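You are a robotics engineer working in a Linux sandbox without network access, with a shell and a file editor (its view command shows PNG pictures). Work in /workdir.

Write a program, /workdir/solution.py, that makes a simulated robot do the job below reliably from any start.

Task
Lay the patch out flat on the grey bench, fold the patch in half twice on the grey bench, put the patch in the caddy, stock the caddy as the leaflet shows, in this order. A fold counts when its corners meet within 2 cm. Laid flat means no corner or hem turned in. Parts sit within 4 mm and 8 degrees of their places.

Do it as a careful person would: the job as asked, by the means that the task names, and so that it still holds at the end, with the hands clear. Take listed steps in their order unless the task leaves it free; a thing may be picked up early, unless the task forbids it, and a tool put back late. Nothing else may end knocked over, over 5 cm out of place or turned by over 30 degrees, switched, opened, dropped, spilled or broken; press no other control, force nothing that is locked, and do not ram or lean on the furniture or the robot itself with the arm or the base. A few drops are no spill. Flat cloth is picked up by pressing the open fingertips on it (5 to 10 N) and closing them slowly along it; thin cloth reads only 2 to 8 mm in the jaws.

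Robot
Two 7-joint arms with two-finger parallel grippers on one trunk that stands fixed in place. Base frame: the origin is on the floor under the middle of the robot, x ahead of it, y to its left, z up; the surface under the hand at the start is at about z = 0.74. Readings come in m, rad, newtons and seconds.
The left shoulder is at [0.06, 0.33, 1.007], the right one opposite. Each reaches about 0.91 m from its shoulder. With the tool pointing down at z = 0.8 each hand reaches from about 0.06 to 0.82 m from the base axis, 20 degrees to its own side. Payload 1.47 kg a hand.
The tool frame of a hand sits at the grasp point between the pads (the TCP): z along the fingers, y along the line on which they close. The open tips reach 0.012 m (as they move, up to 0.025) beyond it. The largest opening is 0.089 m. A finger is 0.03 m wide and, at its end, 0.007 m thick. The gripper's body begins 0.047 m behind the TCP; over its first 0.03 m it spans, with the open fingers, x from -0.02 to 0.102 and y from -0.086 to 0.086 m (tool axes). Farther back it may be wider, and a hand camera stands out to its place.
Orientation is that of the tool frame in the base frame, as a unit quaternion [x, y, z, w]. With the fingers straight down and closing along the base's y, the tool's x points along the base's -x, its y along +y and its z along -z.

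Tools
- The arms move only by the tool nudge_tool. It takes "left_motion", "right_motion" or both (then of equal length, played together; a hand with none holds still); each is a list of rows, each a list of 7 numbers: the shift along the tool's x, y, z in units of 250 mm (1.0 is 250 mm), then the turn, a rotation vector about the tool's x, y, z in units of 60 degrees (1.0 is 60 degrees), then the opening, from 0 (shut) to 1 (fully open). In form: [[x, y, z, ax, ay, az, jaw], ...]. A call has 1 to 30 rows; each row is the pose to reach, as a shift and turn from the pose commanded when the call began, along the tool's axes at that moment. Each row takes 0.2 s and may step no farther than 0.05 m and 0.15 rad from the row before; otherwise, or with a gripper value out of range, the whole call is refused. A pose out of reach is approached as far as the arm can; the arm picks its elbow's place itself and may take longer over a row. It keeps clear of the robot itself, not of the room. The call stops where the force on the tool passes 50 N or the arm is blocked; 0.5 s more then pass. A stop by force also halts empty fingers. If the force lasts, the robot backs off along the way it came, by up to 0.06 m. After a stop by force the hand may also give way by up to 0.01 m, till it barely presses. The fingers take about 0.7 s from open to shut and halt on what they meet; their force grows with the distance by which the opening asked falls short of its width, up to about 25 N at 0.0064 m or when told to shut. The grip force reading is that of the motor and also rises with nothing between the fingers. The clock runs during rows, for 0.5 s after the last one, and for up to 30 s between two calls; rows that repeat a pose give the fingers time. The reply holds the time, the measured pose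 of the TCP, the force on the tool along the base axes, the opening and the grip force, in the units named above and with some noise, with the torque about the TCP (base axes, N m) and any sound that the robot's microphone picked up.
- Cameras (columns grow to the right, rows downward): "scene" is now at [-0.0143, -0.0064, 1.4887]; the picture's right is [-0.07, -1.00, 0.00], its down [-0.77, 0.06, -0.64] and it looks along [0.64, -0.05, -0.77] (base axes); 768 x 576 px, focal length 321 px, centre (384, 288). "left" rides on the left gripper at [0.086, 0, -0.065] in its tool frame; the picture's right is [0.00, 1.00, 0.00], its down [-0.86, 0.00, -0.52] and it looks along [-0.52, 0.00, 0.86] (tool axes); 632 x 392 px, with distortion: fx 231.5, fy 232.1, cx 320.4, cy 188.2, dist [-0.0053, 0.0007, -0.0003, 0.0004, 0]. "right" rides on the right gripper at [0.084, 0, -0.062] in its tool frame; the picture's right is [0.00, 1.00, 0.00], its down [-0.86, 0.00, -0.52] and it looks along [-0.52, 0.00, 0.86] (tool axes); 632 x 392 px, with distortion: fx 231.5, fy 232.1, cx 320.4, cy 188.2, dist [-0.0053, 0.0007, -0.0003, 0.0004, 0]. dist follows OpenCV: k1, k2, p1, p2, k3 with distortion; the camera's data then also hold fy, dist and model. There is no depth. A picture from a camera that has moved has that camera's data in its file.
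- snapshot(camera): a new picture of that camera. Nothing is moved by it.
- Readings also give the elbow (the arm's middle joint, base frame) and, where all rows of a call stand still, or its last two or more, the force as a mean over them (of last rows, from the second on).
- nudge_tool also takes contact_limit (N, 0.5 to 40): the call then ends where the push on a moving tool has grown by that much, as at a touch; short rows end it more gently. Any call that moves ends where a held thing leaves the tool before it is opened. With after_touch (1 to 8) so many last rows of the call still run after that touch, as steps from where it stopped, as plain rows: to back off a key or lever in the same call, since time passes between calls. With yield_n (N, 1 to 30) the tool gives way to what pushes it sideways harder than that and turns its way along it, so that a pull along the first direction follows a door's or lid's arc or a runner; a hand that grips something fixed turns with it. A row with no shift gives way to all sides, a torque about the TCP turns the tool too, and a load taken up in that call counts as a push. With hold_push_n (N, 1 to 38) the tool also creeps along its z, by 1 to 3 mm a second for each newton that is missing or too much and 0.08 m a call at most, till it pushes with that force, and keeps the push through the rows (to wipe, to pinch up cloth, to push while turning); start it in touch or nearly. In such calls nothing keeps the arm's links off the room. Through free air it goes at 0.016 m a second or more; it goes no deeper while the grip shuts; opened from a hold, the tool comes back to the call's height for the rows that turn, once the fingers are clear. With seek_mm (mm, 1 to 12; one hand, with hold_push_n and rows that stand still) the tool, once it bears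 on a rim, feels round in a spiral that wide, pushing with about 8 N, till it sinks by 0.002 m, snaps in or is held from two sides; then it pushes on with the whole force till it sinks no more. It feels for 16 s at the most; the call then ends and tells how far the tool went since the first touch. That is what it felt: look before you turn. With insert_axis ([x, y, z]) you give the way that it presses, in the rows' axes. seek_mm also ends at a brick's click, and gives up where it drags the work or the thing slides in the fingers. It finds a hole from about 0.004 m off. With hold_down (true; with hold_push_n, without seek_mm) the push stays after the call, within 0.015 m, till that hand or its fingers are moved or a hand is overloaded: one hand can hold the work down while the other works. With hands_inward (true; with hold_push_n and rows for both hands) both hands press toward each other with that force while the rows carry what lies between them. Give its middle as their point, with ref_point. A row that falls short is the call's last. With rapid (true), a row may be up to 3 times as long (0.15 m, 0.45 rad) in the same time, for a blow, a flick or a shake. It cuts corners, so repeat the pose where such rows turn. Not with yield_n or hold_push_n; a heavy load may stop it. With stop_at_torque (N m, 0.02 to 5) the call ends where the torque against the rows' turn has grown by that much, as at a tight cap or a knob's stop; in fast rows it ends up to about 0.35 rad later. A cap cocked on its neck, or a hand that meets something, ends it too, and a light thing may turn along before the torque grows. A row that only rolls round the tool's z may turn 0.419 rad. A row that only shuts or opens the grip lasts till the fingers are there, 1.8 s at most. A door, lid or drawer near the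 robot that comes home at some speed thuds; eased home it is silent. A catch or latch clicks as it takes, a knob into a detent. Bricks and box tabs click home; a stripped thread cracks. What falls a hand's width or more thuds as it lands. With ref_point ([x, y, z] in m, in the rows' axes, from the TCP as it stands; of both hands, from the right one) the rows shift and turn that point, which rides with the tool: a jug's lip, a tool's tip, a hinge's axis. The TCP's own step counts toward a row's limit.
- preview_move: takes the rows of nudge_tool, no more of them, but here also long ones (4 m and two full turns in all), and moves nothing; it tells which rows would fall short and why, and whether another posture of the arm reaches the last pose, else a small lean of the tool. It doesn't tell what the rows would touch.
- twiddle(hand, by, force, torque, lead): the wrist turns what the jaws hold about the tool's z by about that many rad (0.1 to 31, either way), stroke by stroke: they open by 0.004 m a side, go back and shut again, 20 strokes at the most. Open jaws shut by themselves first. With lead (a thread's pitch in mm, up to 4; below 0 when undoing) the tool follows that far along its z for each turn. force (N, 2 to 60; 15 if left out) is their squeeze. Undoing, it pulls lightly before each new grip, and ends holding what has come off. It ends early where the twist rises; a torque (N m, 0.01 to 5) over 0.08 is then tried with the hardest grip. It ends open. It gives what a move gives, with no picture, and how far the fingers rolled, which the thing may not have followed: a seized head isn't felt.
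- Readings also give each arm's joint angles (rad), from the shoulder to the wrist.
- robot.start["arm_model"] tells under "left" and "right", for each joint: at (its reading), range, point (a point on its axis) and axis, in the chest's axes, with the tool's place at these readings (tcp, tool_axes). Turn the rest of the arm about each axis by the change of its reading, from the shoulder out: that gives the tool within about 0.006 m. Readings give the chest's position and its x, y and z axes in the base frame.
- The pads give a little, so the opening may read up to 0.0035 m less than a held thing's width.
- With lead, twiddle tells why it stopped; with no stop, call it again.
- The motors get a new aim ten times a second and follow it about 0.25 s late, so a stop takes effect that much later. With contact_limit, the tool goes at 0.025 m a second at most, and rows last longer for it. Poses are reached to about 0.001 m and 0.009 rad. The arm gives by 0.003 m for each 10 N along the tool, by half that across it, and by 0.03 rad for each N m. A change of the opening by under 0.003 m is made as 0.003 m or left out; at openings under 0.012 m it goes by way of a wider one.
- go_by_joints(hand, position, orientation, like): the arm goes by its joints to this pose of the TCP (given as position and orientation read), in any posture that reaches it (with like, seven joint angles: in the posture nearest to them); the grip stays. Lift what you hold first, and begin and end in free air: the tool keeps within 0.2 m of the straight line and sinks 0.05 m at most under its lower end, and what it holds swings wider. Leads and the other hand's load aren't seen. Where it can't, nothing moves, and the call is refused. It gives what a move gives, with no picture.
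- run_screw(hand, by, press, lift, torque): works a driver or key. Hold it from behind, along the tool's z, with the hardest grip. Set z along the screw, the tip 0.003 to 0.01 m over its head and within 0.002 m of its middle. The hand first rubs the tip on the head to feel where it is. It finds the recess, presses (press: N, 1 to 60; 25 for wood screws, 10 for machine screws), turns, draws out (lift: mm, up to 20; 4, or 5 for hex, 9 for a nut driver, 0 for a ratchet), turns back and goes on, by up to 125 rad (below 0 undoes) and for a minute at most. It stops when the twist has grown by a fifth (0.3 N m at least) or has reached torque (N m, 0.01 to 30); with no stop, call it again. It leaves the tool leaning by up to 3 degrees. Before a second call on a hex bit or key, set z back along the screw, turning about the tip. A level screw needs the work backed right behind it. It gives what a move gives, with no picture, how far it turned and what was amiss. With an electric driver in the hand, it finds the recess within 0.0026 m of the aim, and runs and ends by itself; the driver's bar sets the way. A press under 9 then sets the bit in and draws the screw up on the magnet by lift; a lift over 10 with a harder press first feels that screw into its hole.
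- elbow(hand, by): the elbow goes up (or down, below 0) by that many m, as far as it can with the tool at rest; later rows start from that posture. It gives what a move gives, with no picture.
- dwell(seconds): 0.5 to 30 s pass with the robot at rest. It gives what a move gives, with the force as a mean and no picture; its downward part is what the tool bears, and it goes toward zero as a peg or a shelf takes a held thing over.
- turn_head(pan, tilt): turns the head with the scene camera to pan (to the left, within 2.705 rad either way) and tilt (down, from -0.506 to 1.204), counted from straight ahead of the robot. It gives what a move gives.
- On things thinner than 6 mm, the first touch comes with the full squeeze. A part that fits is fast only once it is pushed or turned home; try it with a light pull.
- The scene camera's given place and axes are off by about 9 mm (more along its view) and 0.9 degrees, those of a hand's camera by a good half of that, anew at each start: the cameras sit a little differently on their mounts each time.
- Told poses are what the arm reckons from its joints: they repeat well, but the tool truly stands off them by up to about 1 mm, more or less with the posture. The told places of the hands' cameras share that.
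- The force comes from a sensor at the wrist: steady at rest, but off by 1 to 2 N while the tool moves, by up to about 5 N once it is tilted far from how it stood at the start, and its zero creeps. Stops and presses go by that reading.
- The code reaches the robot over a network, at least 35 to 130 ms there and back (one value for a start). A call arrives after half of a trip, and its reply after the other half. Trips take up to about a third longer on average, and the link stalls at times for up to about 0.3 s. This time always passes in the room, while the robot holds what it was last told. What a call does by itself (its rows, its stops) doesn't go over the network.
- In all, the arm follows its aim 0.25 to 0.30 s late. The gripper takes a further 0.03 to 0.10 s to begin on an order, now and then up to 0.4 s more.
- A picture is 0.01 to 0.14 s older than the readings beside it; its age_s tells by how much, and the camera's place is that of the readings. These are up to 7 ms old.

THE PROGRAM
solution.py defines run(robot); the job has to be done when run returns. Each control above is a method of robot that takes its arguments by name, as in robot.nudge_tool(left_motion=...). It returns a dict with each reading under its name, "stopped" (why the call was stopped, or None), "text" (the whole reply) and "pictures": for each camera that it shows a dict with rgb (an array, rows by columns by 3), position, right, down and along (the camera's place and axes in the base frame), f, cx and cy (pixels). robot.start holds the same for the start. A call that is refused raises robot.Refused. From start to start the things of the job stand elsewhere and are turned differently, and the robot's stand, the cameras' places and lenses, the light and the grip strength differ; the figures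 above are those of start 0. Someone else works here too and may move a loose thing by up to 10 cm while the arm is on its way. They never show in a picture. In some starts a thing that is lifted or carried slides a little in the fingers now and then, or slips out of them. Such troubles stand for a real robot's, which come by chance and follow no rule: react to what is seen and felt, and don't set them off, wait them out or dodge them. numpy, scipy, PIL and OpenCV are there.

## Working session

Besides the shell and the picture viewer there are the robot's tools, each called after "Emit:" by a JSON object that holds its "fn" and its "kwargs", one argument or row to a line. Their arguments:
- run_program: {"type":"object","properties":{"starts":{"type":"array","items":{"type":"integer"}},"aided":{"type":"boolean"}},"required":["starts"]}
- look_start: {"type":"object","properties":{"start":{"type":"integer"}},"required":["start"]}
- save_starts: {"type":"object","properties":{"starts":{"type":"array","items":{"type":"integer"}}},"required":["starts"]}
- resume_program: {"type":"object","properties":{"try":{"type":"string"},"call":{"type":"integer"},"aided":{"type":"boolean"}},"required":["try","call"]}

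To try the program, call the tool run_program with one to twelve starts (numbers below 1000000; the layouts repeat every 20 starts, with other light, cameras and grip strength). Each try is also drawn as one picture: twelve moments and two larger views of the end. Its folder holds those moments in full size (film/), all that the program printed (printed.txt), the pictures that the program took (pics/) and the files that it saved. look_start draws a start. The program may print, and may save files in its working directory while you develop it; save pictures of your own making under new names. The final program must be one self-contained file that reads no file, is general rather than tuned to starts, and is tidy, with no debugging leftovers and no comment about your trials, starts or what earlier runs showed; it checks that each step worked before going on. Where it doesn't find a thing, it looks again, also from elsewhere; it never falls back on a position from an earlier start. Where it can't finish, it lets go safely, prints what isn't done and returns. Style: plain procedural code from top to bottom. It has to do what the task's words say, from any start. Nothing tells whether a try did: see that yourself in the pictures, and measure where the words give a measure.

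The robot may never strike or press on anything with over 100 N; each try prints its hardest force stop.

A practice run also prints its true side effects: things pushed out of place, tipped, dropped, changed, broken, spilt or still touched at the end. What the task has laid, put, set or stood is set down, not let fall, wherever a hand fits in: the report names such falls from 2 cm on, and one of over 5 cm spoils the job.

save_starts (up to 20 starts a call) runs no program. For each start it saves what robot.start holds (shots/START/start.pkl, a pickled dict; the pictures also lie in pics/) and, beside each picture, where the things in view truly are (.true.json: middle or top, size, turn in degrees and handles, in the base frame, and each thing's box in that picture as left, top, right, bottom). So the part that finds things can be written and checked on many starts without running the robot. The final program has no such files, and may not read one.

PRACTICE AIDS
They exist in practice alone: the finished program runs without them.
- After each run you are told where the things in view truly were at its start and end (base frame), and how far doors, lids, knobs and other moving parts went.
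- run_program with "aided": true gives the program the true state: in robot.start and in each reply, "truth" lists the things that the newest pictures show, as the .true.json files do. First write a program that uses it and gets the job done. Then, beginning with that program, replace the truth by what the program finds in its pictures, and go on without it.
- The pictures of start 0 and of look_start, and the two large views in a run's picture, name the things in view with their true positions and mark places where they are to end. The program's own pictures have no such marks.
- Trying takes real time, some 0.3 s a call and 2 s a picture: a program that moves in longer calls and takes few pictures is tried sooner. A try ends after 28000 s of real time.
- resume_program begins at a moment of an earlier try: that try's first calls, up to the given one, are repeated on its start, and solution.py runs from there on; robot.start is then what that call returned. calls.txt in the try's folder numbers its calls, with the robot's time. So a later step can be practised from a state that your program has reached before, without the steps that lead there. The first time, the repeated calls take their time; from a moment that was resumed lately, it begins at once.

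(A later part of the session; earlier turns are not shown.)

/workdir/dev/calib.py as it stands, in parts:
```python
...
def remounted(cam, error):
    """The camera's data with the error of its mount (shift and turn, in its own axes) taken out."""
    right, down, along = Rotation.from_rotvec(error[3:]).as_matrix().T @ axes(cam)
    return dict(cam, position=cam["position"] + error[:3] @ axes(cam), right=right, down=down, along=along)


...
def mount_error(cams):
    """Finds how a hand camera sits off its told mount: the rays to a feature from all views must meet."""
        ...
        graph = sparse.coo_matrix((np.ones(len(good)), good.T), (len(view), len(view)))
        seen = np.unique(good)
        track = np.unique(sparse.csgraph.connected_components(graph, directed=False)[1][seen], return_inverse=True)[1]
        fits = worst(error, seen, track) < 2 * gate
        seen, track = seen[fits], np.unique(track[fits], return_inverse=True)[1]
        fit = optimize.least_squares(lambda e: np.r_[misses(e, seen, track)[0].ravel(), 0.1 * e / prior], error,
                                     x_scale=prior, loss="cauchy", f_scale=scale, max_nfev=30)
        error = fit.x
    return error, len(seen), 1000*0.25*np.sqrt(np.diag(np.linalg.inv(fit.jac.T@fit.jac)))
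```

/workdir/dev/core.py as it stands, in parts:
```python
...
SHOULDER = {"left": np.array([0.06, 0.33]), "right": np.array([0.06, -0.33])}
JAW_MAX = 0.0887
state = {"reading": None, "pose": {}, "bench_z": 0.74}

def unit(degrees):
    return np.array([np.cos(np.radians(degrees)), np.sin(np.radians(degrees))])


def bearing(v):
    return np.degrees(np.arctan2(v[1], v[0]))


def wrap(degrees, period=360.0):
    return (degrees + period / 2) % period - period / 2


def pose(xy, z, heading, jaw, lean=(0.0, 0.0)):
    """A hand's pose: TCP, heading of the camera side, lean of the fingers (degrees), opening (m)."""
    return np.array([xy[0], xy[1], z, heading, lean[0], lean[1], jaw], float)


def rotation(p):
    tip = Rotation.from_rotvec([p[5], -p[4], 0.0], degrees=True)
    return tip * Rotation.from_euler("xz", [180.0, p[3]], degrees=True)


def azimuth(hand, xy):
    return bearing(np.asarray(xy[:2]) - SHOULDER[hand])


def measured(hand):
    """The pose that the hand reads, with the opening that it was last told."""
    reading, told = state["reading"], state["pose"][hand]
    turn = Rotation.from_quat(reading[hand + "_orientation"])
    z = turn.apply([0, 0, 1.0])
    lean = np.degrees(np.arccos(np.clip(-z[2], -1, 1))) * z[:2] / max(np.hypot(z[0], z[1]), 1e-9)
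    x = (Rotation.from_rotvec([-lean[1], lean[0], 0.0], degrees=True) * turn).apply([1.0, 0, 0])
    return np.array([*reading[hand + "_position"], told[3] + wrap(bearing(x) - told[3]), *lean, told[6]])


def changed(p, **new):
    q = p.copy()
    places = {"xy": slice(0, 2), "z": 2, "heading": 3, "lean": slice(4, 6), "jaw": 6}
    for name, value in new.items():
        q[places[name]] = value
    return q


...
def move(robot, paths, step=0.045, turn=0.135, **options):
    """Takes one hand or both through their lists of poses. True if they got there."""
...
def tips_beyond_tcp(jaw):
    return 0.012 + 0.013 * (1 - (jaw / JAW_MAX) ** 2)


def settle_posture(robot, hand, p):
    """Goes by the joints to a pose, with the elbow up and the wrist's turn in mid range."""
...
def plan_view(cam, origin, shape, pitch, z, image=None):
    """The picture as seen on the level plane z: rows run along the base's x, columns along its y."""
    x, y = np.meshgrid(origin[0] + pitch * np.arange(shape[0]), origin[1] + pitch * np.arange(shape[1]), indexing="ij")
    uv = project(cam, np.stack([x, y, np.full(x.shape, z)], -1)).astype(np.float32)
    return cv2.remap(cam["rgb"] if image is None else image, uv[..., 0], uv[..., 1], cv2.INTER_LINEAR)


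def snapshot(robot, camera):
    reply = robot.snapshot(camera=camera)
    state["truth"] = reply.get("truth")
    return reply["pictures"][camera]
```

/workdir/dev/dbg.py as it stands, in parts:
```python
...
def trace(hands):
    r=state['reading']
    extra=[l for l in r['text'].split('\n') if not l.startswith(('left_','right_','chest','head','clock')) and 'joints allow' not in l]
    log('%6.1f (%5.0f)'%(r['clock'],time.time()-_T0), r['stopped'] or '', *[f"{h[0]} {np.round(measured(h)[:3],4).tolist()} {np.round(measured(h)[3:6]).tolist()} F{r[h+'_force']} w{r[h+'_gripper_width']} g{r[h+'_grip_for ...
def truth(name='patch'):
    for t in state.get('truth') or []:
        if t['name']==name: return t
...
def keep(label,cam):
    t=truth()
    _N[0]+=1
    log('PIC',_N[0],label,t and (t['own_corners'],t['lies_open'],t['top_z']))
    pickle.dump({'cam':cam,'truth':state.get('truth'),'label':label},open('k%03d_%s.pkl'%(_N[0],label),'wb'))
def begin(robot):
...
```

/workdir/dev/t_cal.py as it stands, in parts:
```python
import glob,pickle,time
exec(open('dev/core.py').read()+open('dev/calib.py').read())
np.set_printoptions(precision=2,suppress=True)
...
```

```bash
cd /workdir; python3 - <<'EOF'
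s=open('dev/calib.py').read()
s=s.replace("    return error, len(seen), 1000*0.25*np.sqrt(np.diag(np.linalg.inv(fit.jac.T@fit.jac)))","    log('mount', np.round(1000*error,1), len(seen), np.round(250*np.sqrt(np.diag(np.linalg.inv(fit.jac.T@fit.jac))),2))\n    return error")
open('dev/calib.py','w').write(s)
s=open('dev/core.py').read()
s=s.replace('''state = {"reading": None, "pose": {}, "bench_z": 0.74}''','''SHOULDER_Z = 1.007
state = {"reading": None, "pose": {}, "bench_z": 0.74, "mount": {"left": np.zeros(6), "right": np.zeros(6), "scene": np.zeros(6)}}''')
s=s.replace('''    return reply["pictures"][camera]
''','''    return remounted(reply["pictures"][camera], state["mount"][camera])


def wrist_span(hand, p):
    """How far the wrist stands from the shoulder at this pose."""
    z = rotation(p).apply([0, 0, 1.0])
    v = p[:3] - 0.247 * z - [*SHOULDER[hand], SHOULDER_Z]
    return np.hypot(v @ z, np.linalg.norm(np.cross(v, z)) - 0.076)


def tips_at(hand, xy, height, heading, jaw, lean=(0.0, 0.0), level=False):
    """The pose with the fingertips over xy, so high above the bench. The hand leans out as far as its reach asks;
    with level, only in the way that keeps both tips equally high."""
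    out = unit(azimuth(hand, xy))
    if level:
        out = unit(heading) * np.sign(unit(heading) @ out)
    for extra in range(0, 62, 2):
        p = pose(xy, state["bench_z"] + height, heading, jaw, np.asarray(lean) + extra * out)
        x, y, z = rotation(p).as_matrix().T
        p[:3] -= tips_beyond_tcp(jaw) * z
        p[2] += 0.015 * abs(x[2]) + (jaw / 2 + 0.007) * abs(y[2])
        if wrist_span(hand, p) < 0.632:
            break
    return p


def look(robot, hand, p):
    """Takes the hand to a pose, lets it come to rest and takes a picture."""
    move(robot, {hand: [p, p, p]})
    return snapshot(robot, hand)
''')
open('dev/core.py','w').write(s)
EOF
cat > dev/cloth.py <<'EOF'


SIDE = 0.30
PITCH = 0.001


def greenness(rgb):
    """Colour of each pixel against the bench's grey: log of green over red and of green over blue."""
    logs = np.log(cv2.GaussianBlur(rgb, (0, 0), 0.7).astype(np.float32) + 4)
    a, b = logs[..., 1] - logs[..., 0], logs[..., 1] - logs[..., 2]
    grey = (np.abs(a) < 0.3) & (np.abs(b) < 0.3) & (rgb[..., 1] > 65)
    return a - np.median(a[grey]), b - np.median(b[grey])


def cloth_pixels(rgb):
    a, b = greenness(rgb)
    green = ndimage.binary_opening((a > 0.03) & (a + b > 0.26) & (b > 0.1) & (rgb[..., 1] > 18), iterations=1)
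    labels, count = ndimage.label(green)
    if not count:
        return green
    blob = labels == 1 + np.argmax(np.bincount(labels.ravel())[1:])
    return ndimage.binary_fill_holes(blob | ndimage.binary_closing(blob, iterations=3))


def hidden_pixels(cam):
    """The rim of a hand camera's picture and the part that the open fingers cover."""
    hidden = np.ones(cam["rgb"].shape[:2], np.uint8)
    clear = [(3, 3), (628, 3), (628, 330), (520, 330), (440, 222), (385, 222), (385, 335), (255, 335), (255, 222),
             (200, 222), (120, 330), (3, 330)]
    return cv2.fillPoly(hidden, [np.array(clear)], 0).astype(bool)


def outline_of(cam, z):
    """The patch's outline on the level z, anticlockwise, and whether the picture shows all of it."""
    pixels = cloth_pixels(cam["rgb"])
    if pixels.sum() < 400:
        return None, False
    origin = cam["position"][:2] - 0.55
    plan = plan_view(cam, origin, (1100, 1100), PITCH, z, cv2.GaussianBlur(pixels.astype(np.float32), (0, 0), 0.7)) > 0.5
    contours = cv2.findContours(plan.astype(np.uint8), cv2.RETR_EXTERNAL, cv2.CHAIN_APPROX_NONE)[0]
    if not contours:
        return None, False
    outline = origin + PITCH * max(contours, key=cv2.contourArea)[:, 0, ::-1]
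    if cv2.contourArea(outline.astype(np.float32), True) < 0:
        outline = outline[::-1]
    return outline, not (pixels & hidden_pixels(cam)).any()


def area_of(outline):
    return cv2.contourArea(outline.astype(np.float32))


def middle_of(outline):
    m = cv2.moments((outline * 1000).astype(np.float32))
    return np.array([m["m10"], m["m01"]]) / m["m00"] / 1000


def inside(outline, xy):
    """How far a point lies inside the outline (below 0: outside)."""
    return cv2.pointPolygonTest(outline.astype(np.float32), (float(xy[0]), float(xy[1])), True)


def see_patch(robot, near, label, height=0.46):
    """Looks down on the patch with the left hand, again from elsewhere till all of it is in view."""
    near = np.array(near, float)
    for attempt in range(4):
        cam = look(robot, "left", pose(near - [0.095, 0], state["bench_z"] + height - 0.093, 0, JAW_MAX, (22, 0)))
        keep(label, cam)
        outline, whole = outline_of(cam, state["bench_z"] + 0.003)
        if whole:
            return outline
        if outline is not None:
            near = (outline.min(0) + outline.max(0)) / 2 - [0.02, 0]
        height = min(height + 0.05, 0.56)
    return outline


def pinch(robot, grasps, force=7):
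    """Pinches the cloth with one hand or both; grasps holds each hand's place, heading and opening."""
    move(robot, {hand: [tips_at(hand, xy, height, heading, jaw, level=True) for height in (0.16, 0.09)]
                 for hand, (xy, heading, jaw) in grasps.items()})
    move(robot, {hand: [tips_at(hand, xy, height, heading, jaw, level=True) for height in (0.02, 0.006)]
                 for hand, (xy, heading, jaw) in grasps.items()}, step=0.025)
    rows = {}
    for hand, (_, _, jaw) in grasps.items():
        p = measured(hand)
        rows[hand] = [p] + [changed(p, jaw=jaw * max(1 - k / 8, 0), heading=p[3] + 0.3 * (k % 2)) for k in range(1, 11)]
    move(robot, rows, hold_push_n=force)
    for hand in grasps: keep('pinch', snapshot(robot, hand))
    move(robot, {hand: [changed(measured(hand), z=measured(hand)[2] + 0.03)] for hand in grasps})
    return all(holds(hand) for hand in grasps)


def holds(hand):
    return state["reading"][hand + "_gripper_width"] > 0.0008


def let_go(robot, hands):
    move(robot, {hand: [changed(measured(hand), jaw=0.05)] for hand in hands})
    move(robot, {hand: [changed(measured(hand), z=state["bench_z"] + 0.2)] for hand in hands})


def park_right(robot):
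    move(robot, {"right": [pose([state["front"] + 0.1, state["right_limit"] - 0.25], 1.02, 45, 0.06)]})


def hang_and_trail(robot, outline):
    """Lifts the patch by its most outstanding point and trails it down on the bench."""
    middle = middle_of(outline)
    tip = outline[np.argmax(np.linalg.norm(outline - middle, axis=1) + 0.3 * (outline[:, 1] - middle[1]))]
    near_tip = outline[np.abs(np.linalg.norm(outline - tip, axis=1) - 0.05) < 0.004].mean(0)
    out = unit(bearing(tip - near_tip))
    xy = tip - 0.035 * out
    heading = azimuth("left", xy) + wrap(bearing(out) - azimuth("left", xy), 180)
    if not pinch(robot, {"left": (xy, heading, 0.07)}):
        return let_go(robot, ["left"])
    start, way = np.array([state["front"] + 0.07, state["right_limit"] + 0.06]), unit(52)
    move(robot, {"left": [tips_at("left", middle, 0.25, heading, 0), tips_at("left", middle, 0.46, heading, 0),
                          tips_at("left", start, 0.46, heading, 0)]})
    move(robot, {"left": [tips_at("left", start + way * ahead, height, heading, 0)
                          for ahead, height in ((-0.01, 0.42), (0.04, 0.35), (0.25, 0.15), (0.42, 0.012))]}, step=0.035)
    let_go(robot, ["left"])


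def vertices_of(outline):
    hull = cv2.convexHull(outline.astype(np.float32))
    points = cv2.approxPolyDP(hull, 0.009, True)[:, 0].astype(float)
    return points if cv2.contourArea(points.astype(np.float32), True) > 0 else points[::-1]


def corner_angle(outline, vertex, reach=0.06):
    """The angle that the outline makes at a vertex, between points so far from it."""
    k = np.argmin(np.linalg.norm(outline - vertex, axis=1))
    arms = []
    for ring in (np.roll(outline, -k, 0), np.roll(outline, -k - 1, 0)[::-1]):
        far = np.linalg.norm(ring - vertex, axis=1)
        arms.append(ring[np.argmax(far > reach)] - ring[np.argmax(far > 0.2 * reach)])
    return abs(wrap(bearing(arms[0]) - bearing(arms[1])))


def grasp_near(outline, vertex, along, inward, jaw):
    """Where to pinch so as to hold an edge by its end."""
    foot = vertex + 0.022 * along
    depths = np.arange(-0.01, 0.1, 0.002)
    on = depths[[inside(outline, foot + d * inward) > 0 for d in depths]]
    if not len(on):
        return foot
    return foot + inward * min(on[0] + jaw / 2 + 0.008, (on[0] + on[-1]) / 2)


def best_edge(outline, jaw=0.056):
    """The edge of the outline that is most like a whole hem, among those that both hands reach."""
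    points, best = vertices_of(outline), None
    for k in range(len(points)):
        for skip in (1, 2):
            a, b = points[k], points[(k + skip) % len(points)]
            length, along = np.linalg.norm(b - a), unit(bearing(b - a))
            inward = np.array([-along[1], along[0]])
            if not 0.17 < length < 0.38:
                continue
            bulge = -np.min((outline - a) @ inward)
            ends = [(grasp_near(outline, a, along, inward, jaw), corner_angle(outline, a)),
                    (grasp_near(outline, b, -along, inward, jaw), corner_angle(outline, b))]
            unlike = abs(length - SIDE) / 0.02 + sum(abs(angle - 90) / 15 for _, angle in ends) + bulge / 0.008
            for (right, right_angle), (left, left_angle) in (ends, ends[::-1]):
                heading = bearing(left - right)
                lean = np.hypot(*tips_at("right", right, 0.16, heading, jaw, level=True)[4:6])
                if not 10 < heading < 140 or abs(heading - azimuth("left", left)) > 160 or lean > 36:
                    continue
                cost = unlike + lean / 12 + abs(heading - 90) / 60
                log('  edge', np.round(right,3), np.round(left,3), 'len %.3f'%length, round(right_angle), round(left_angle), 'bulge %.3f'%bulge, 'lean', lean.round(), 'cost %.1f'%cost, 'unlike %.1f'%unlike)
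                if best is None or cost < best["cost"]:
                    best = dict(cost=cost, hem=unlike < 4, right=right, left=left, heading=heading, jaw=jaw,
                                length=length, outward=-inward, overhang_right=right_angle > left_angle)
    return best


def both_at(right_xy, span, height, heading=90.0, jaw=0.0, lean=(0.0, 0.0)):
    """Poses for two hands that hold an edge of that span between them."""
    return {"right": tips_at("right", right_xy, height, heading, jaw, lean),
            "left": tips_at("left", right_xy + span * unit(heading), height, heading, jaw, lean)}


def carry(robot, stations, step=0.045):
    return move(robot, {hand: [s[hand] for s in stations] for hand in ("left", "right")}, step=step)


def lay_by_edge(robot, edge):
    """Lifts the patch by two ends of an edge and draws it down on the bench."""
    heading, jaw = edge["heading"], edge["jaw"]
    if not pinch(robot, {hand: (edge[hand], heading, jaw) for hand in ("left", "right")}):
        return let_go(robot, ["left", "right"])
    span, front = np.linalg.norm(edge["left"] - edge["right"]), state["front"]
    spare = 0 if edge["hem"] else np.clip(0.42 - edge["length"], 0, 0.12) * (0.8 if edge["overhang_right"] else 0.2)
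    y = state["right_limit"] + 0.022 + spare
    towards = edge["hem"] and edge["outward"] @ unit(heading + 90) > 0
    way, x = (-1, front + 0.385) if towards else (1, front + 0.03)
    drop = SIDE - jaw
    over = edge["right"] - 0.1 * edge["outward"]
    carry(robot, [both_at(over, span, 0.2, heading), both_at(np.array([x - way * -0.04, y]), span, drop + 0.07),
                  both_at(np.array([x, y]), span, drop + 0.05)])
    keep('hang', snapshot(robot, 'scene'))
    carry(robot, [both_at(np.array([x + way * ahead, y]), span, height)
                  for ahead, height in ((0, drop + 0.05), (0.03, drop), (0.16, 0.5 * drop), (drop + 0.04, 0.03), (drop + 0.055, 0.008))], step=0.035)
    keep('laid', snapshot(robot, 'scene'))
    if edge["hem"]:
        rows = {}
        for hand in ("left", "right"):
            p = measured(hand)
            rows[hand] = [p] + [changed(p, jaw=(jaw + 0.01) * k / 8, xy=p[:2] + [way * (jaw + 0.01) * k / 16, 0]) for k in range(1, 9)]
            rows[hand] += rows[hand][-1:] * 2
        move(robot, rows, hold_push_n=4)
        for hand in rows: keep('open', snapshot(robot, hand))
        move(robot, {hand: [changed(measured(hand), z=state["bench_z"] + 0.2)] for hand in rows})
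    else:
        let_go(robot, ["left", "right"])


def box_of(outline):
    """Corners (anticlockwise) of the smallest rectangle round the outline."""
    box = cv2.boxPoints(cv2.minAreaRect((outline * 1000).astype(np.float32))).astype(float) / 1000
    return box if cv2.contourArea(box.astype(np.float32), True) > 0 else box[::-1]


def lies_flat(outline):
    box = box_of(outline)
    gaps = [-inside(outline, corner) for corner in box]
    sides = np.linalg.norm(box - np.roll(box, 1, 0), axis=1)
    log('flat?', 'area %.4f'%area_of(outline), np.round(sides,3), np.round(gaps,3))
    return area_of(outline) > 0.94 * SIDE ** 2 and max(gaps) < 0.018


def lay_flat(robot, near):
    work = np.array([state["front"] + 0.2, state["right_limit"] + 0.19])
    outline = see_patch(robot, near, 'heap')
    for attempt in range(5):
        if lies_flat(outline):
            return outline
        edge = best_edge(outline) if area_of(outline) > 0.3 * SIDE ** 2 and attempt else None
        if edge is None:
            hang_and_trail(robot, outline)
        else:
            lay_by_edge(robot, edge)
            park_right(robot)
        outline = see_patch(robot, work, 'state')
    return outline if lies_flat(outline) else None
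EOF
cat > dev/exp4.py <<'EOF'

def calibrate_left(robot):
    cams=[]
    for xy,z,heading,lean in [((0.32,0.28),1.10,-20,30),((0.50,0.30),1.04,-80,30),((0.45,0.10),1.05,-150,15),((0.32,-0.05),1.0,-30,35),((0.40,0.0),1.07,60,10),((0.45,0.12),0.98,0,40)]:
        cams.append(look(robot,'left',pose(xy,z,heading,JAW_MAX,lean*unit(heading))))
        keep('calL',cams[-1])
    state['mount']['left']=mount_error(cams)

def run(robot):
    begin(robot)
    b=truth('grey bench')['top']; state['front']=b[0]-0.355
    c=truth()['centre'][:2]
    state['right_limit']=max(t['centre'][1] for t in state['truth'] if 'tilt' in t and t['name']!='leaflet')+0.06
    state['right_limit']=max(state['right_limit'],b[1]+0.12)
    settle_posture(robot,'right',pose([0.33,-0.42],1.05,20,JAW_MAX))
    settle_posture(robot,'left',pose([0.35,0.25],1.08,0,JAW_MAX))
    calibrate_left(robot)
    outline=lay_flat(robot,c)
    print('flat',outline is not None, truth()['lies_open'], state['reading']['clock'])
EOF
cat dev/core.py dev/calib.py dev/cloth.py dev/dbg.py dev/exp4.py > solution.py
cat > dev/t_edge.py <<'EOF'
import glob,pickle
exec(open('dev/core.py').read()+open('dev/calib.py').read()+open('dev/cloth.py').read())
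log=print
for f in sorted(glob.glob('runs/005_start[1256]/k004*')):
    d=pickle.load(open(f,'rb'));o,w=outline_of(d['cam'],0.743);print(f,w,area_of(o));lies_flat(o);print(best_edge(o))
EOF
python3 dev/t_edge.py
```

```text
runs/005_start1/k004_strip.pkl False 0.03808049939494906
flat? area 0.0381 [0.401 0.154 0.401 0.154] [0.074 0.043 0.004 0.104]
  edge [0.422 0.113] [0.69  0.308] len 0.374 84 33 bulge 0.024 lean 0.0 cost 11.7 unlike 10.8
  edge [0.5   0.153] [0.689 0.307] len 0.287 162 33 bulge 0.005 lean 0.0 cost 10.7 unlike 9.9
  edge [0.498 0.151] [0.683 0.311] len 0.286 162 47 bulge 0.026 lean 0.0 cost 12.5 unlike 11.7
  edge [0.48  0.238] [0.681 0.302] len 0.254 129 47 bulge 0.010 lean 6.0 cost 10.7 unlike 8.9
  edge [0.448 0.199] [0.609 0.276] len 0.222 162 160 bulge 0.033 lean 0.0 cost 18.6 unlike 17.5
  edge [0.413 0.089] [0.472 0.236] len 0.202 62 129 bulge 0.015 lean 0.0 cost 11.6 unlike 11.3
{'cost': np.float64(10.651454561448457), 'hem': np.False_, 'right': array([0.47951014, 0.23846643]), 'left': array([0.68067668, 0.3015378 ]), 'heading': np.float64(17.40767395959392), 'jaw': 0.056, 'length': np.float64(0.25442094607231674), 'outward': array([-0.23976009,  0.97083217]), 'overhang_right': np.True_}
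runs/005_start2/k004_strip.pkl True 0.03948749934607229
flat? area 0.0395 [0.419 0.166 0.419 0.166] [0.097 0.014 0.032 0.116]
  edge [0.427 0.03 ] [0.549 0.133] len 0.202 58 173 bulge 0.020 lean 0.0 cost 15.9 unlike 15.1
  edge [0.441 0.049] [0.546 0.13 ] len 0.177 71 173 bulge -0.000 lean 0.0 cost 13.9 unlike 13.0
  edge [0.44  0.047] [0.693 0.241] len 0.362 71 46 bulge 0.009 lean 0.0 cost 9.2 unlike 8.4
  edge [0.577 0.156] [0.691 0.241] len 0.185 173 46 bulge 0.001 lean 6.0 cost 15.8 unlike 14.4
  edge [0.574 0.154] [0.719 0.265] len 0.223 173 30 bulge 0.020 lean 4.0 cost 17.1 unlike 15.9
  edge [0.478 0.188] [0.699 0.236] len 0.269 119 46 bulge 0.044 lean 0.0 cost 13.3 unlike 12.0
  edge [0.483 0.189] [0.715 0.253] len 0.285 119 30 bulge 0.004 lean 0.0 cost 8.4 unlike 7.2
  edge [0.455 0.102] [0.719 0.26 ] len 0.351 177 30 bulge 0.078 lean 0.0 cost 23.1 unlike 22.1
  edge [0.439 0.026] [0.479 0.193] len 0.215 58 119 bulge 0.011 lean 0.0 cost 9.9 unlike 9.6
{'cost': np.float64(8.417739865537119), 'hem': np.False_, 'right': array([0.48251572, 0.18945332]), 'left': array([0.71539384, 0.25332712]), 'heading': np.float64(15.337889543368721), 'jaw': 0.056, 'length': np.float64(0.28527179644103634), 'outward': array([-0.22434743,  0.97450922]), 'overhang_right': np.True_}
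runs/005_start5/k004_strip.pkl True 0.049854999293087454
flat? area 0.0499 [0.387 0.216 0.387 0.216] [0.053 0.097 0.13  0.004]
  edge [0.323 0.283] [0.643 0.358] len 0.373 92 73 bulge 0.142 lean 0.0 cost 23.9 unlike 22.6
  edge [0.487 0.207] [0.627 0.355] len 0.248 114 73 bulge 0.004 lean 0.0 cost 6.6 unlike 5.9
  edge [0.485 0.205] [0.661 0.377] len 0.289 114 46 bulge 0.020 lean 0.0 cost 8.3 unlike 7.6
  edge [0.507 0.199] [0.38  0.356] len 0.245 114 118 bulge 0.103 lean 6.0 cost 20.2 unlike 19.0
{'cost': np.float64(6.6227751534120145), 'hem': np.False_, 'right': array([0.48676591, 0.20677526]), 'left': array([0.62664924, 0.3546505 ]), 'heading': np.float64(46.59086250684813), 'jaw': 0.056, 'length': np.float64(0.24755204166423206), 'outward': array([ 0.7230803 , -0.69076398]), 'overhang_right': np.True_}
runs/005_start6/k004_strip.pkl True 0.0436660000842215
flat? area 0.0437 [0.383 0.177 0.383 0.177] [0.029 0.046 0.005 0.122]
  edge [0.417 0.277] [0.641 0.454] len 0.328 104 42 bulge 0.003 lean 4.0 cost 7.2 unlike 6.0
  edge [0.416 0.275] [0.641 0.459] len 0.332 104 55 bulge 0.024 lean 4.0 cost 9.1 unlike 7.9
  edge [0.369 0.37 ] [0.58  0.425] len 0.262 161 172 bulge 0.024 lean 28.0 cost 18.6 unlike 15.1
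  edge [0.438 0.266] [0.373 0.381] len 0.176 104 161 bulge 0.081 lean 10.0 cost 23.3 unlike 22.0
{'cost': np.float64(7.181218512960258), 'hem': np.False_, 'right': array([0.41703941, 0.27713309]), 'left': array([0.64068567, 0.45410214]), 'heading': np.float64(38.354217341559696), 'jaw': 0.056, 'length': np.float64(0.32834433232661797), 'outward': array([ 0.67916508, -0.73398555]), 'overhang_right': np.True_}
```

```bash
cd /workdir && cat dev/core.py && cat dev/calib.py
```

```text
import numpy as np
import cv2
from scipy import ndimage, optimize, sparse
from scipy.spatial.transform import Rotation

SHOULDER = {"left": np.array([0.06, 0.33]), "right": np.array([0.06, -0.33])}
JAW_MAX = 0.0887
SHOULDER_Z = 1.007
state = {"reading": None, "pose": {}, "bench_z": 0.74, "mount": {"left": np.zeros(6), "right": np.zeros(6), "scene": np.zeros(6)}}


def unit(degrees):
    return np.array([np.cos(np.radians(degrees)), np.sin(np.radians(degrees))])


def bearing(v):
    return np.degrees(np.arctan2(v[1], v[0]))


def wrap(degrees, period=360.0):
    return (degrees + period / 2) % period - period / 2


def pose(xy, z, heading, jaw, lean=(0.0, 0.0)):
    """A hand's pose: TCP, heading of the camera side, lean of the fingers (degrees), opening (m)."""
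    return np.array([xy[0], xy[1], z, heading, lean[0], lean[1], jaw], float)


def rotation(p):
    tip = Rotation.from_rotvec([p[5], -p[4], 0.0], degrees=True)
    return tip * Rotation.from_euler("xz", [180.0, p[3]], degrees=True)


def azimuth(hand, xy):
    return bearing(np.asarray(xy[:2]) - SHOULDER[hand])


def measured(hand):
    """The pose that the hand reads, with the opening that it was last told."""
    reading, told = state["reading"], state["pose"][hand]
    turn = Rotation.from_quat(reading[hand + "_orientation"])
    z = turn.apply([0, 0, 1.0])
    lean = np.degrees(np.arccos(np.clip(-z[2], -1, 1))) * z[:2] / max(np.hypot(z[0], z[1]), 1e-9)
    x = (Rotation.from_rotvec([-lean[1], lean[0], 0.0], degrees=True) * turn).apply([1.0, 0, 0])
    return np.array([*reading[hand + "_position"], told[3] + wrap(bearing(x) - told[3]), *lean, told[6]])


def changed(p, **new):
    q = p.copy()
    places = {"xy": slice(0, 2), "z": 2, "heading": 3, "lean": slice(4, 6), "jaw": 6}
    for name, value in new.items():
        q[places[name]] = value
    return q


def rows_for(hand, poses):
    here = measured(hand)
    back = rotation(here).inv()
    return [[*(back.apply(p[:3] - here[:3]) / 0.25), *((back * rotation(p)).as_rotvec(degrees=True) / 60),
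             float(np.clip(p[6] / JAW_MAX, 0, 1))] for p in poses]


def move(robot, paths, step=0.045, turn=0.135, **options):
    """Takes one hand or both through their lists of poses. True if they got there."""
    paths = {hand: [measured(hand)] + list(path) for hand, path in paths.items()}
    fine = {hand: [] for hand in paths}
    for k in range(1, len(next(iter(paths.values())))):
        count = 1
        for path in paths.values():
            d = path[k] - path[k - 1]
            angle = np.radians(np.hypot(d[4], d[5]) + abs(d[3]))
            count = max(count, int(np.ceil(max(np.linalg.norm(d[:3]) / step, angle / turn))))
        for hand, path in paths.items():
            fine[hand] += [path[k - 1] + (path[k] - path[k - 1]) * (i + 1) / count for i in range(count)]
    total = len(next(iter(fine.values())))
    for first in range(0, total, 30):
        rows = {hand + "_motion": rows_for(hand, poses[first:first + 30]) for hand, poses in fine.items()}
        state["reading"] = robot.nudge_tool(**rows, **options)
        for hand, poses in fine.items():
            state["pose"][hand] = poses[first:first + 30][-1]
        trace(paths)
        if state["reading"]["stopped"] or "out of reach" in state["reading"]["text"]:
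            return False
    return True


def tips_beyond_tcp(jaw):
    return 0.012 + 0.013 * (1 - (jaw / JAW_MAX) ** 2)


def settle_posture(robot, hand, p):
    """Goes by the joints to a pose, with the elbow up and the wrist's turn in mid range."""
    sign = -1 if hand == "left" else 1
    az = azimuth(hand, p)
    like = [sign * np.radians(az), -0.1, 0.0, 1.95, 0.0, 1.3, -sign * np.radians(p[3] - az)]
    state["reading"] = robot.go_by_joints(hand=hand, position=[float(v) for v in p[:3]],
                                          orientation=[float(v) for v in rotation(p).as_quat()],
                                          like=[float(v) for v in like])
    state["pose"][hand] = changed(p, jaw=state["pose"][hand][6])
    trace([hand])


def project(cam, points):
    d = np.asarray(points, float) - cam["position"]
    depth = np.maximum(d @ cam["along"], 1e-3)
    x, y = d @ cam["right"] / depth, d @ cam["down"] / depth
    if "dist" in cam:
        k1, k2, p1, p2, _ = cam["dist"]
        r2 = np.minimum(x * x + y * y, 4.0)
        gain = 1 + k1 * r2 + k2 * r2 * r2
        x, y = (x * gain + 2 * p1 * x * y + p2 * (r2 + 2 * x * x), y * gain + 2 * p2 * x * y + p1 * (r2 + 2 * y * y))
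    return np.stack([cam["cx"] + cam["f"] * x, cam["cy"] + cam.get("fy", cam["f"]) * y], -1)


def plan_view(cam, origin, shape, pitch, z, image=None):
    """The picture as seen on the level plane z: rows run along the base's x, columns along its y."""
    x, y = np.meshgrid(origin[0] + pitch * np.arange(shape[0]), origin[1] + pitch * np.arange(shape[1]), indexing="ij")
    uv = project(cam, np.stack([x, y, np.full(x.shape, z)], -1)).astype(np.float32)
    return cv2.remap(cam["rgb"] if image is None else image, uv[..., 0], uv[..., 1], cv2.INTER_LINEAR)


def snapshot(robot, camera):
    reply = robot.snapshot(camera=camera)
    state["truth"] = reply.get("truth")
    return remounted(reply["pictures"][camera], state["mount"][camera])


def wrist_span(hand, p):
    """How far the wrist stands from the shoulder at this pose."""
    z = rotation(p).apply([0, 0, 1.0])
    v = p[:3] - 0.247 * z - [*SHOULDER[hand], SHOULDER_Z]
    return np.hypot(v @ z, np.linalg.norm(np.cross(v, z)) - 0.076)


def tips_at(hand, xy, height, heading, jaw, lean=(0.0, 0.0), level=False):
    """The pose with the fingertips over xy, so high above the bench. The hand leans out as far as its reach asks;
    with level, only in the way that keeps both tips equally high."""
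    out = unit(azimuth(hand, xy))
    if level:
        out = unit(heading) * np.sign(unit(heading) @ out)
    for extra in range(0, 62, 2):
        p = pose(xy, state["bench_z"] + height, heading, jaw, np.asarray(lean) + extra * out)
        x, y, z = rotation(p).as_matrix().T
        p[:3] -= tips_beyond_tcp(jaw) * z
        p[2] += 0.015 * abs(x[2]) + (jaw / 2 + 0.007) * abs(y[2])
        if wrist_span(hand, p) < 0.632:
            break
    return p


def look(robot, hand, p):
    """Takes the hand to a pose, lets it come to rest and takes a picture."""
    move(robot, {hand: [p, p, p]})
    return snapshot(robot, hand)


def rays(cam, uv):
    """Unit rays through pixels, in the camera's own axes (right, down, along)."""
    matrix = np.array([[cam["f"], 0, cam["cx"]], [0, cam.get("fy", cam["f"]), cam["cy"]], [0, 0, 1.0]])
    xy = cv2.undistortPoints(np.asarray(uv, float).reshape(-1, 1, 2), matrix, np.asarray(cam.get("dist", np.zeros(5)), float))
    v = np.column_stack([xy.reshape(-1, 2), np.ones(len(xy))])
    return v / np.linalg.norm(v, axis=1, keepdims=True)


def axes(cam):
    return np.array([cam["right"], cam["down"], cam["along"]])


def remounted(cam, error):
    """The camera's data with the error of its mount (shift and turn, in its own axes) taken out."""
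    right, down, along = Rotation.from_rotvec(error[3:]).as_matrix().T @ axes(cam)
    return dict(cam, position=cam["position"] + error[:3] @ axes(cam), right=right, down=down, along=along)


def meeting_points(places, directions, track, count):
    """For each track, the point nearest to all of its rays."""
    across = np.eye(3) - directions[:, :, None] * directions[:, None, :]
    lhs, rhs = np.tile(1e-9 * np.eye(3), (count, 1, 1)), np.zeros((count, 3))
    np.add.at(lhs, track, across)
    np.add.at(rhs, track, np.einsum("nij,nj->ni", across, places))
    return np.linalg.solve(lhs, rhs[..., None])[..., 0]


def mount_error(cams):
    """Finds how a hand camera sits off its told mount: the rays to a feature from all views must meet."""
    sift, view, ray, looks = cv2.SIFT_create(1500, contrastThreshold=0.012, enable_precise_upscale=True), [], [], []
    for k, cam in enumerate(cams):
        points, look = sift.detectAndCompute(cv2.cvtColor(cam["rgb"], cv2.COLOR_RGB2GRAY), None)
        small = [n for n, p in enumerate(points) if p.size < 10]
        view += [k] * len(small)
        ray.append(rays(cam, [points[n].pt for n in small]))
        looks.append(np.sqrt(look[small] / look[small].sum(1, keepdims=True)))
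    view, ray, first = np.array(view), np.vstack(ray), np.cumsum([0] + [len(look) for look in looks])
    pairs = np.array([(first[i] + a.queryIdx, first[j] + a.trainIdx) for i in range(len(cams)) for j in range(i)
                      for a, b in cv2.BFMatcher().knnMatch(looks[i], looks[j], k=2) if a.distance < 0.82 * b.distance])

    def misses(error, seen, track):
        views = [remounted(cam, error) for cam in cams]
        places = np.array([v["position"] for v in views])[view[seen]]
        directions = np.einsum("nk,nkl->nl", ray[seen], np.array([axes(v) for v in views])[view[seen]])
        reach = meeting_points(places, directions, track, track.max() + 1)[track] - places
        depth = np.maximum(np.sum(reach * directions, 1), 1e-3)
        return cams[0]["f"] * (reach / depth[:, None] - directions), depth

    def worst(error, seen, track):
        miss, depth = misses(error, seen, track)
        size = np.where((depth > 0.12) & (depth < 2.5), np.linalg.norm(miss, axis=1), np.inf)
        return ndimage.maximum(size, track, track)

    error, prior = np.zeros(6), np.array([0.005] * 3 + [0.008] * 3)
    for gate, scale in ((8.0, 1.0), (2.0, 0.4), (0.9, 0.2), (0.7, 0.2)):
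        good = pairs[worst(error, pairs.ravel(), np.arange(pairs.size) // 2)[::2] < gate]
        graph = sparse.coo_matrix((np.ones(len(good)), good.T), (len(view), len(view)))
        seen = np.unique(good)
        track = np.unique(sparse.csgraph.connected_components(graph, directed=False)[1][seen], return_inverse=True)[1]
        fits = worst(error, seen, track) < 2 * gate
        seen, track = seen[fits], np.unique(track[fits], return_inverse=True)[1]
        fit = optimize.least_squares(lambda e: np.r_[misses(e, seen, track)[0].ravel(), 0.1 * e / prior], error,
                                     x_scale=prior, loss="cauchy", f_scale=scale, max_nfev=30)
        error = fit.x
    log('mount', np.round(1000*error,1), len(seen), np.round(250*np.sqrt(np.diag(np.linalg.inv(fit.jac.T@fit.jac))),2))
    return error
```

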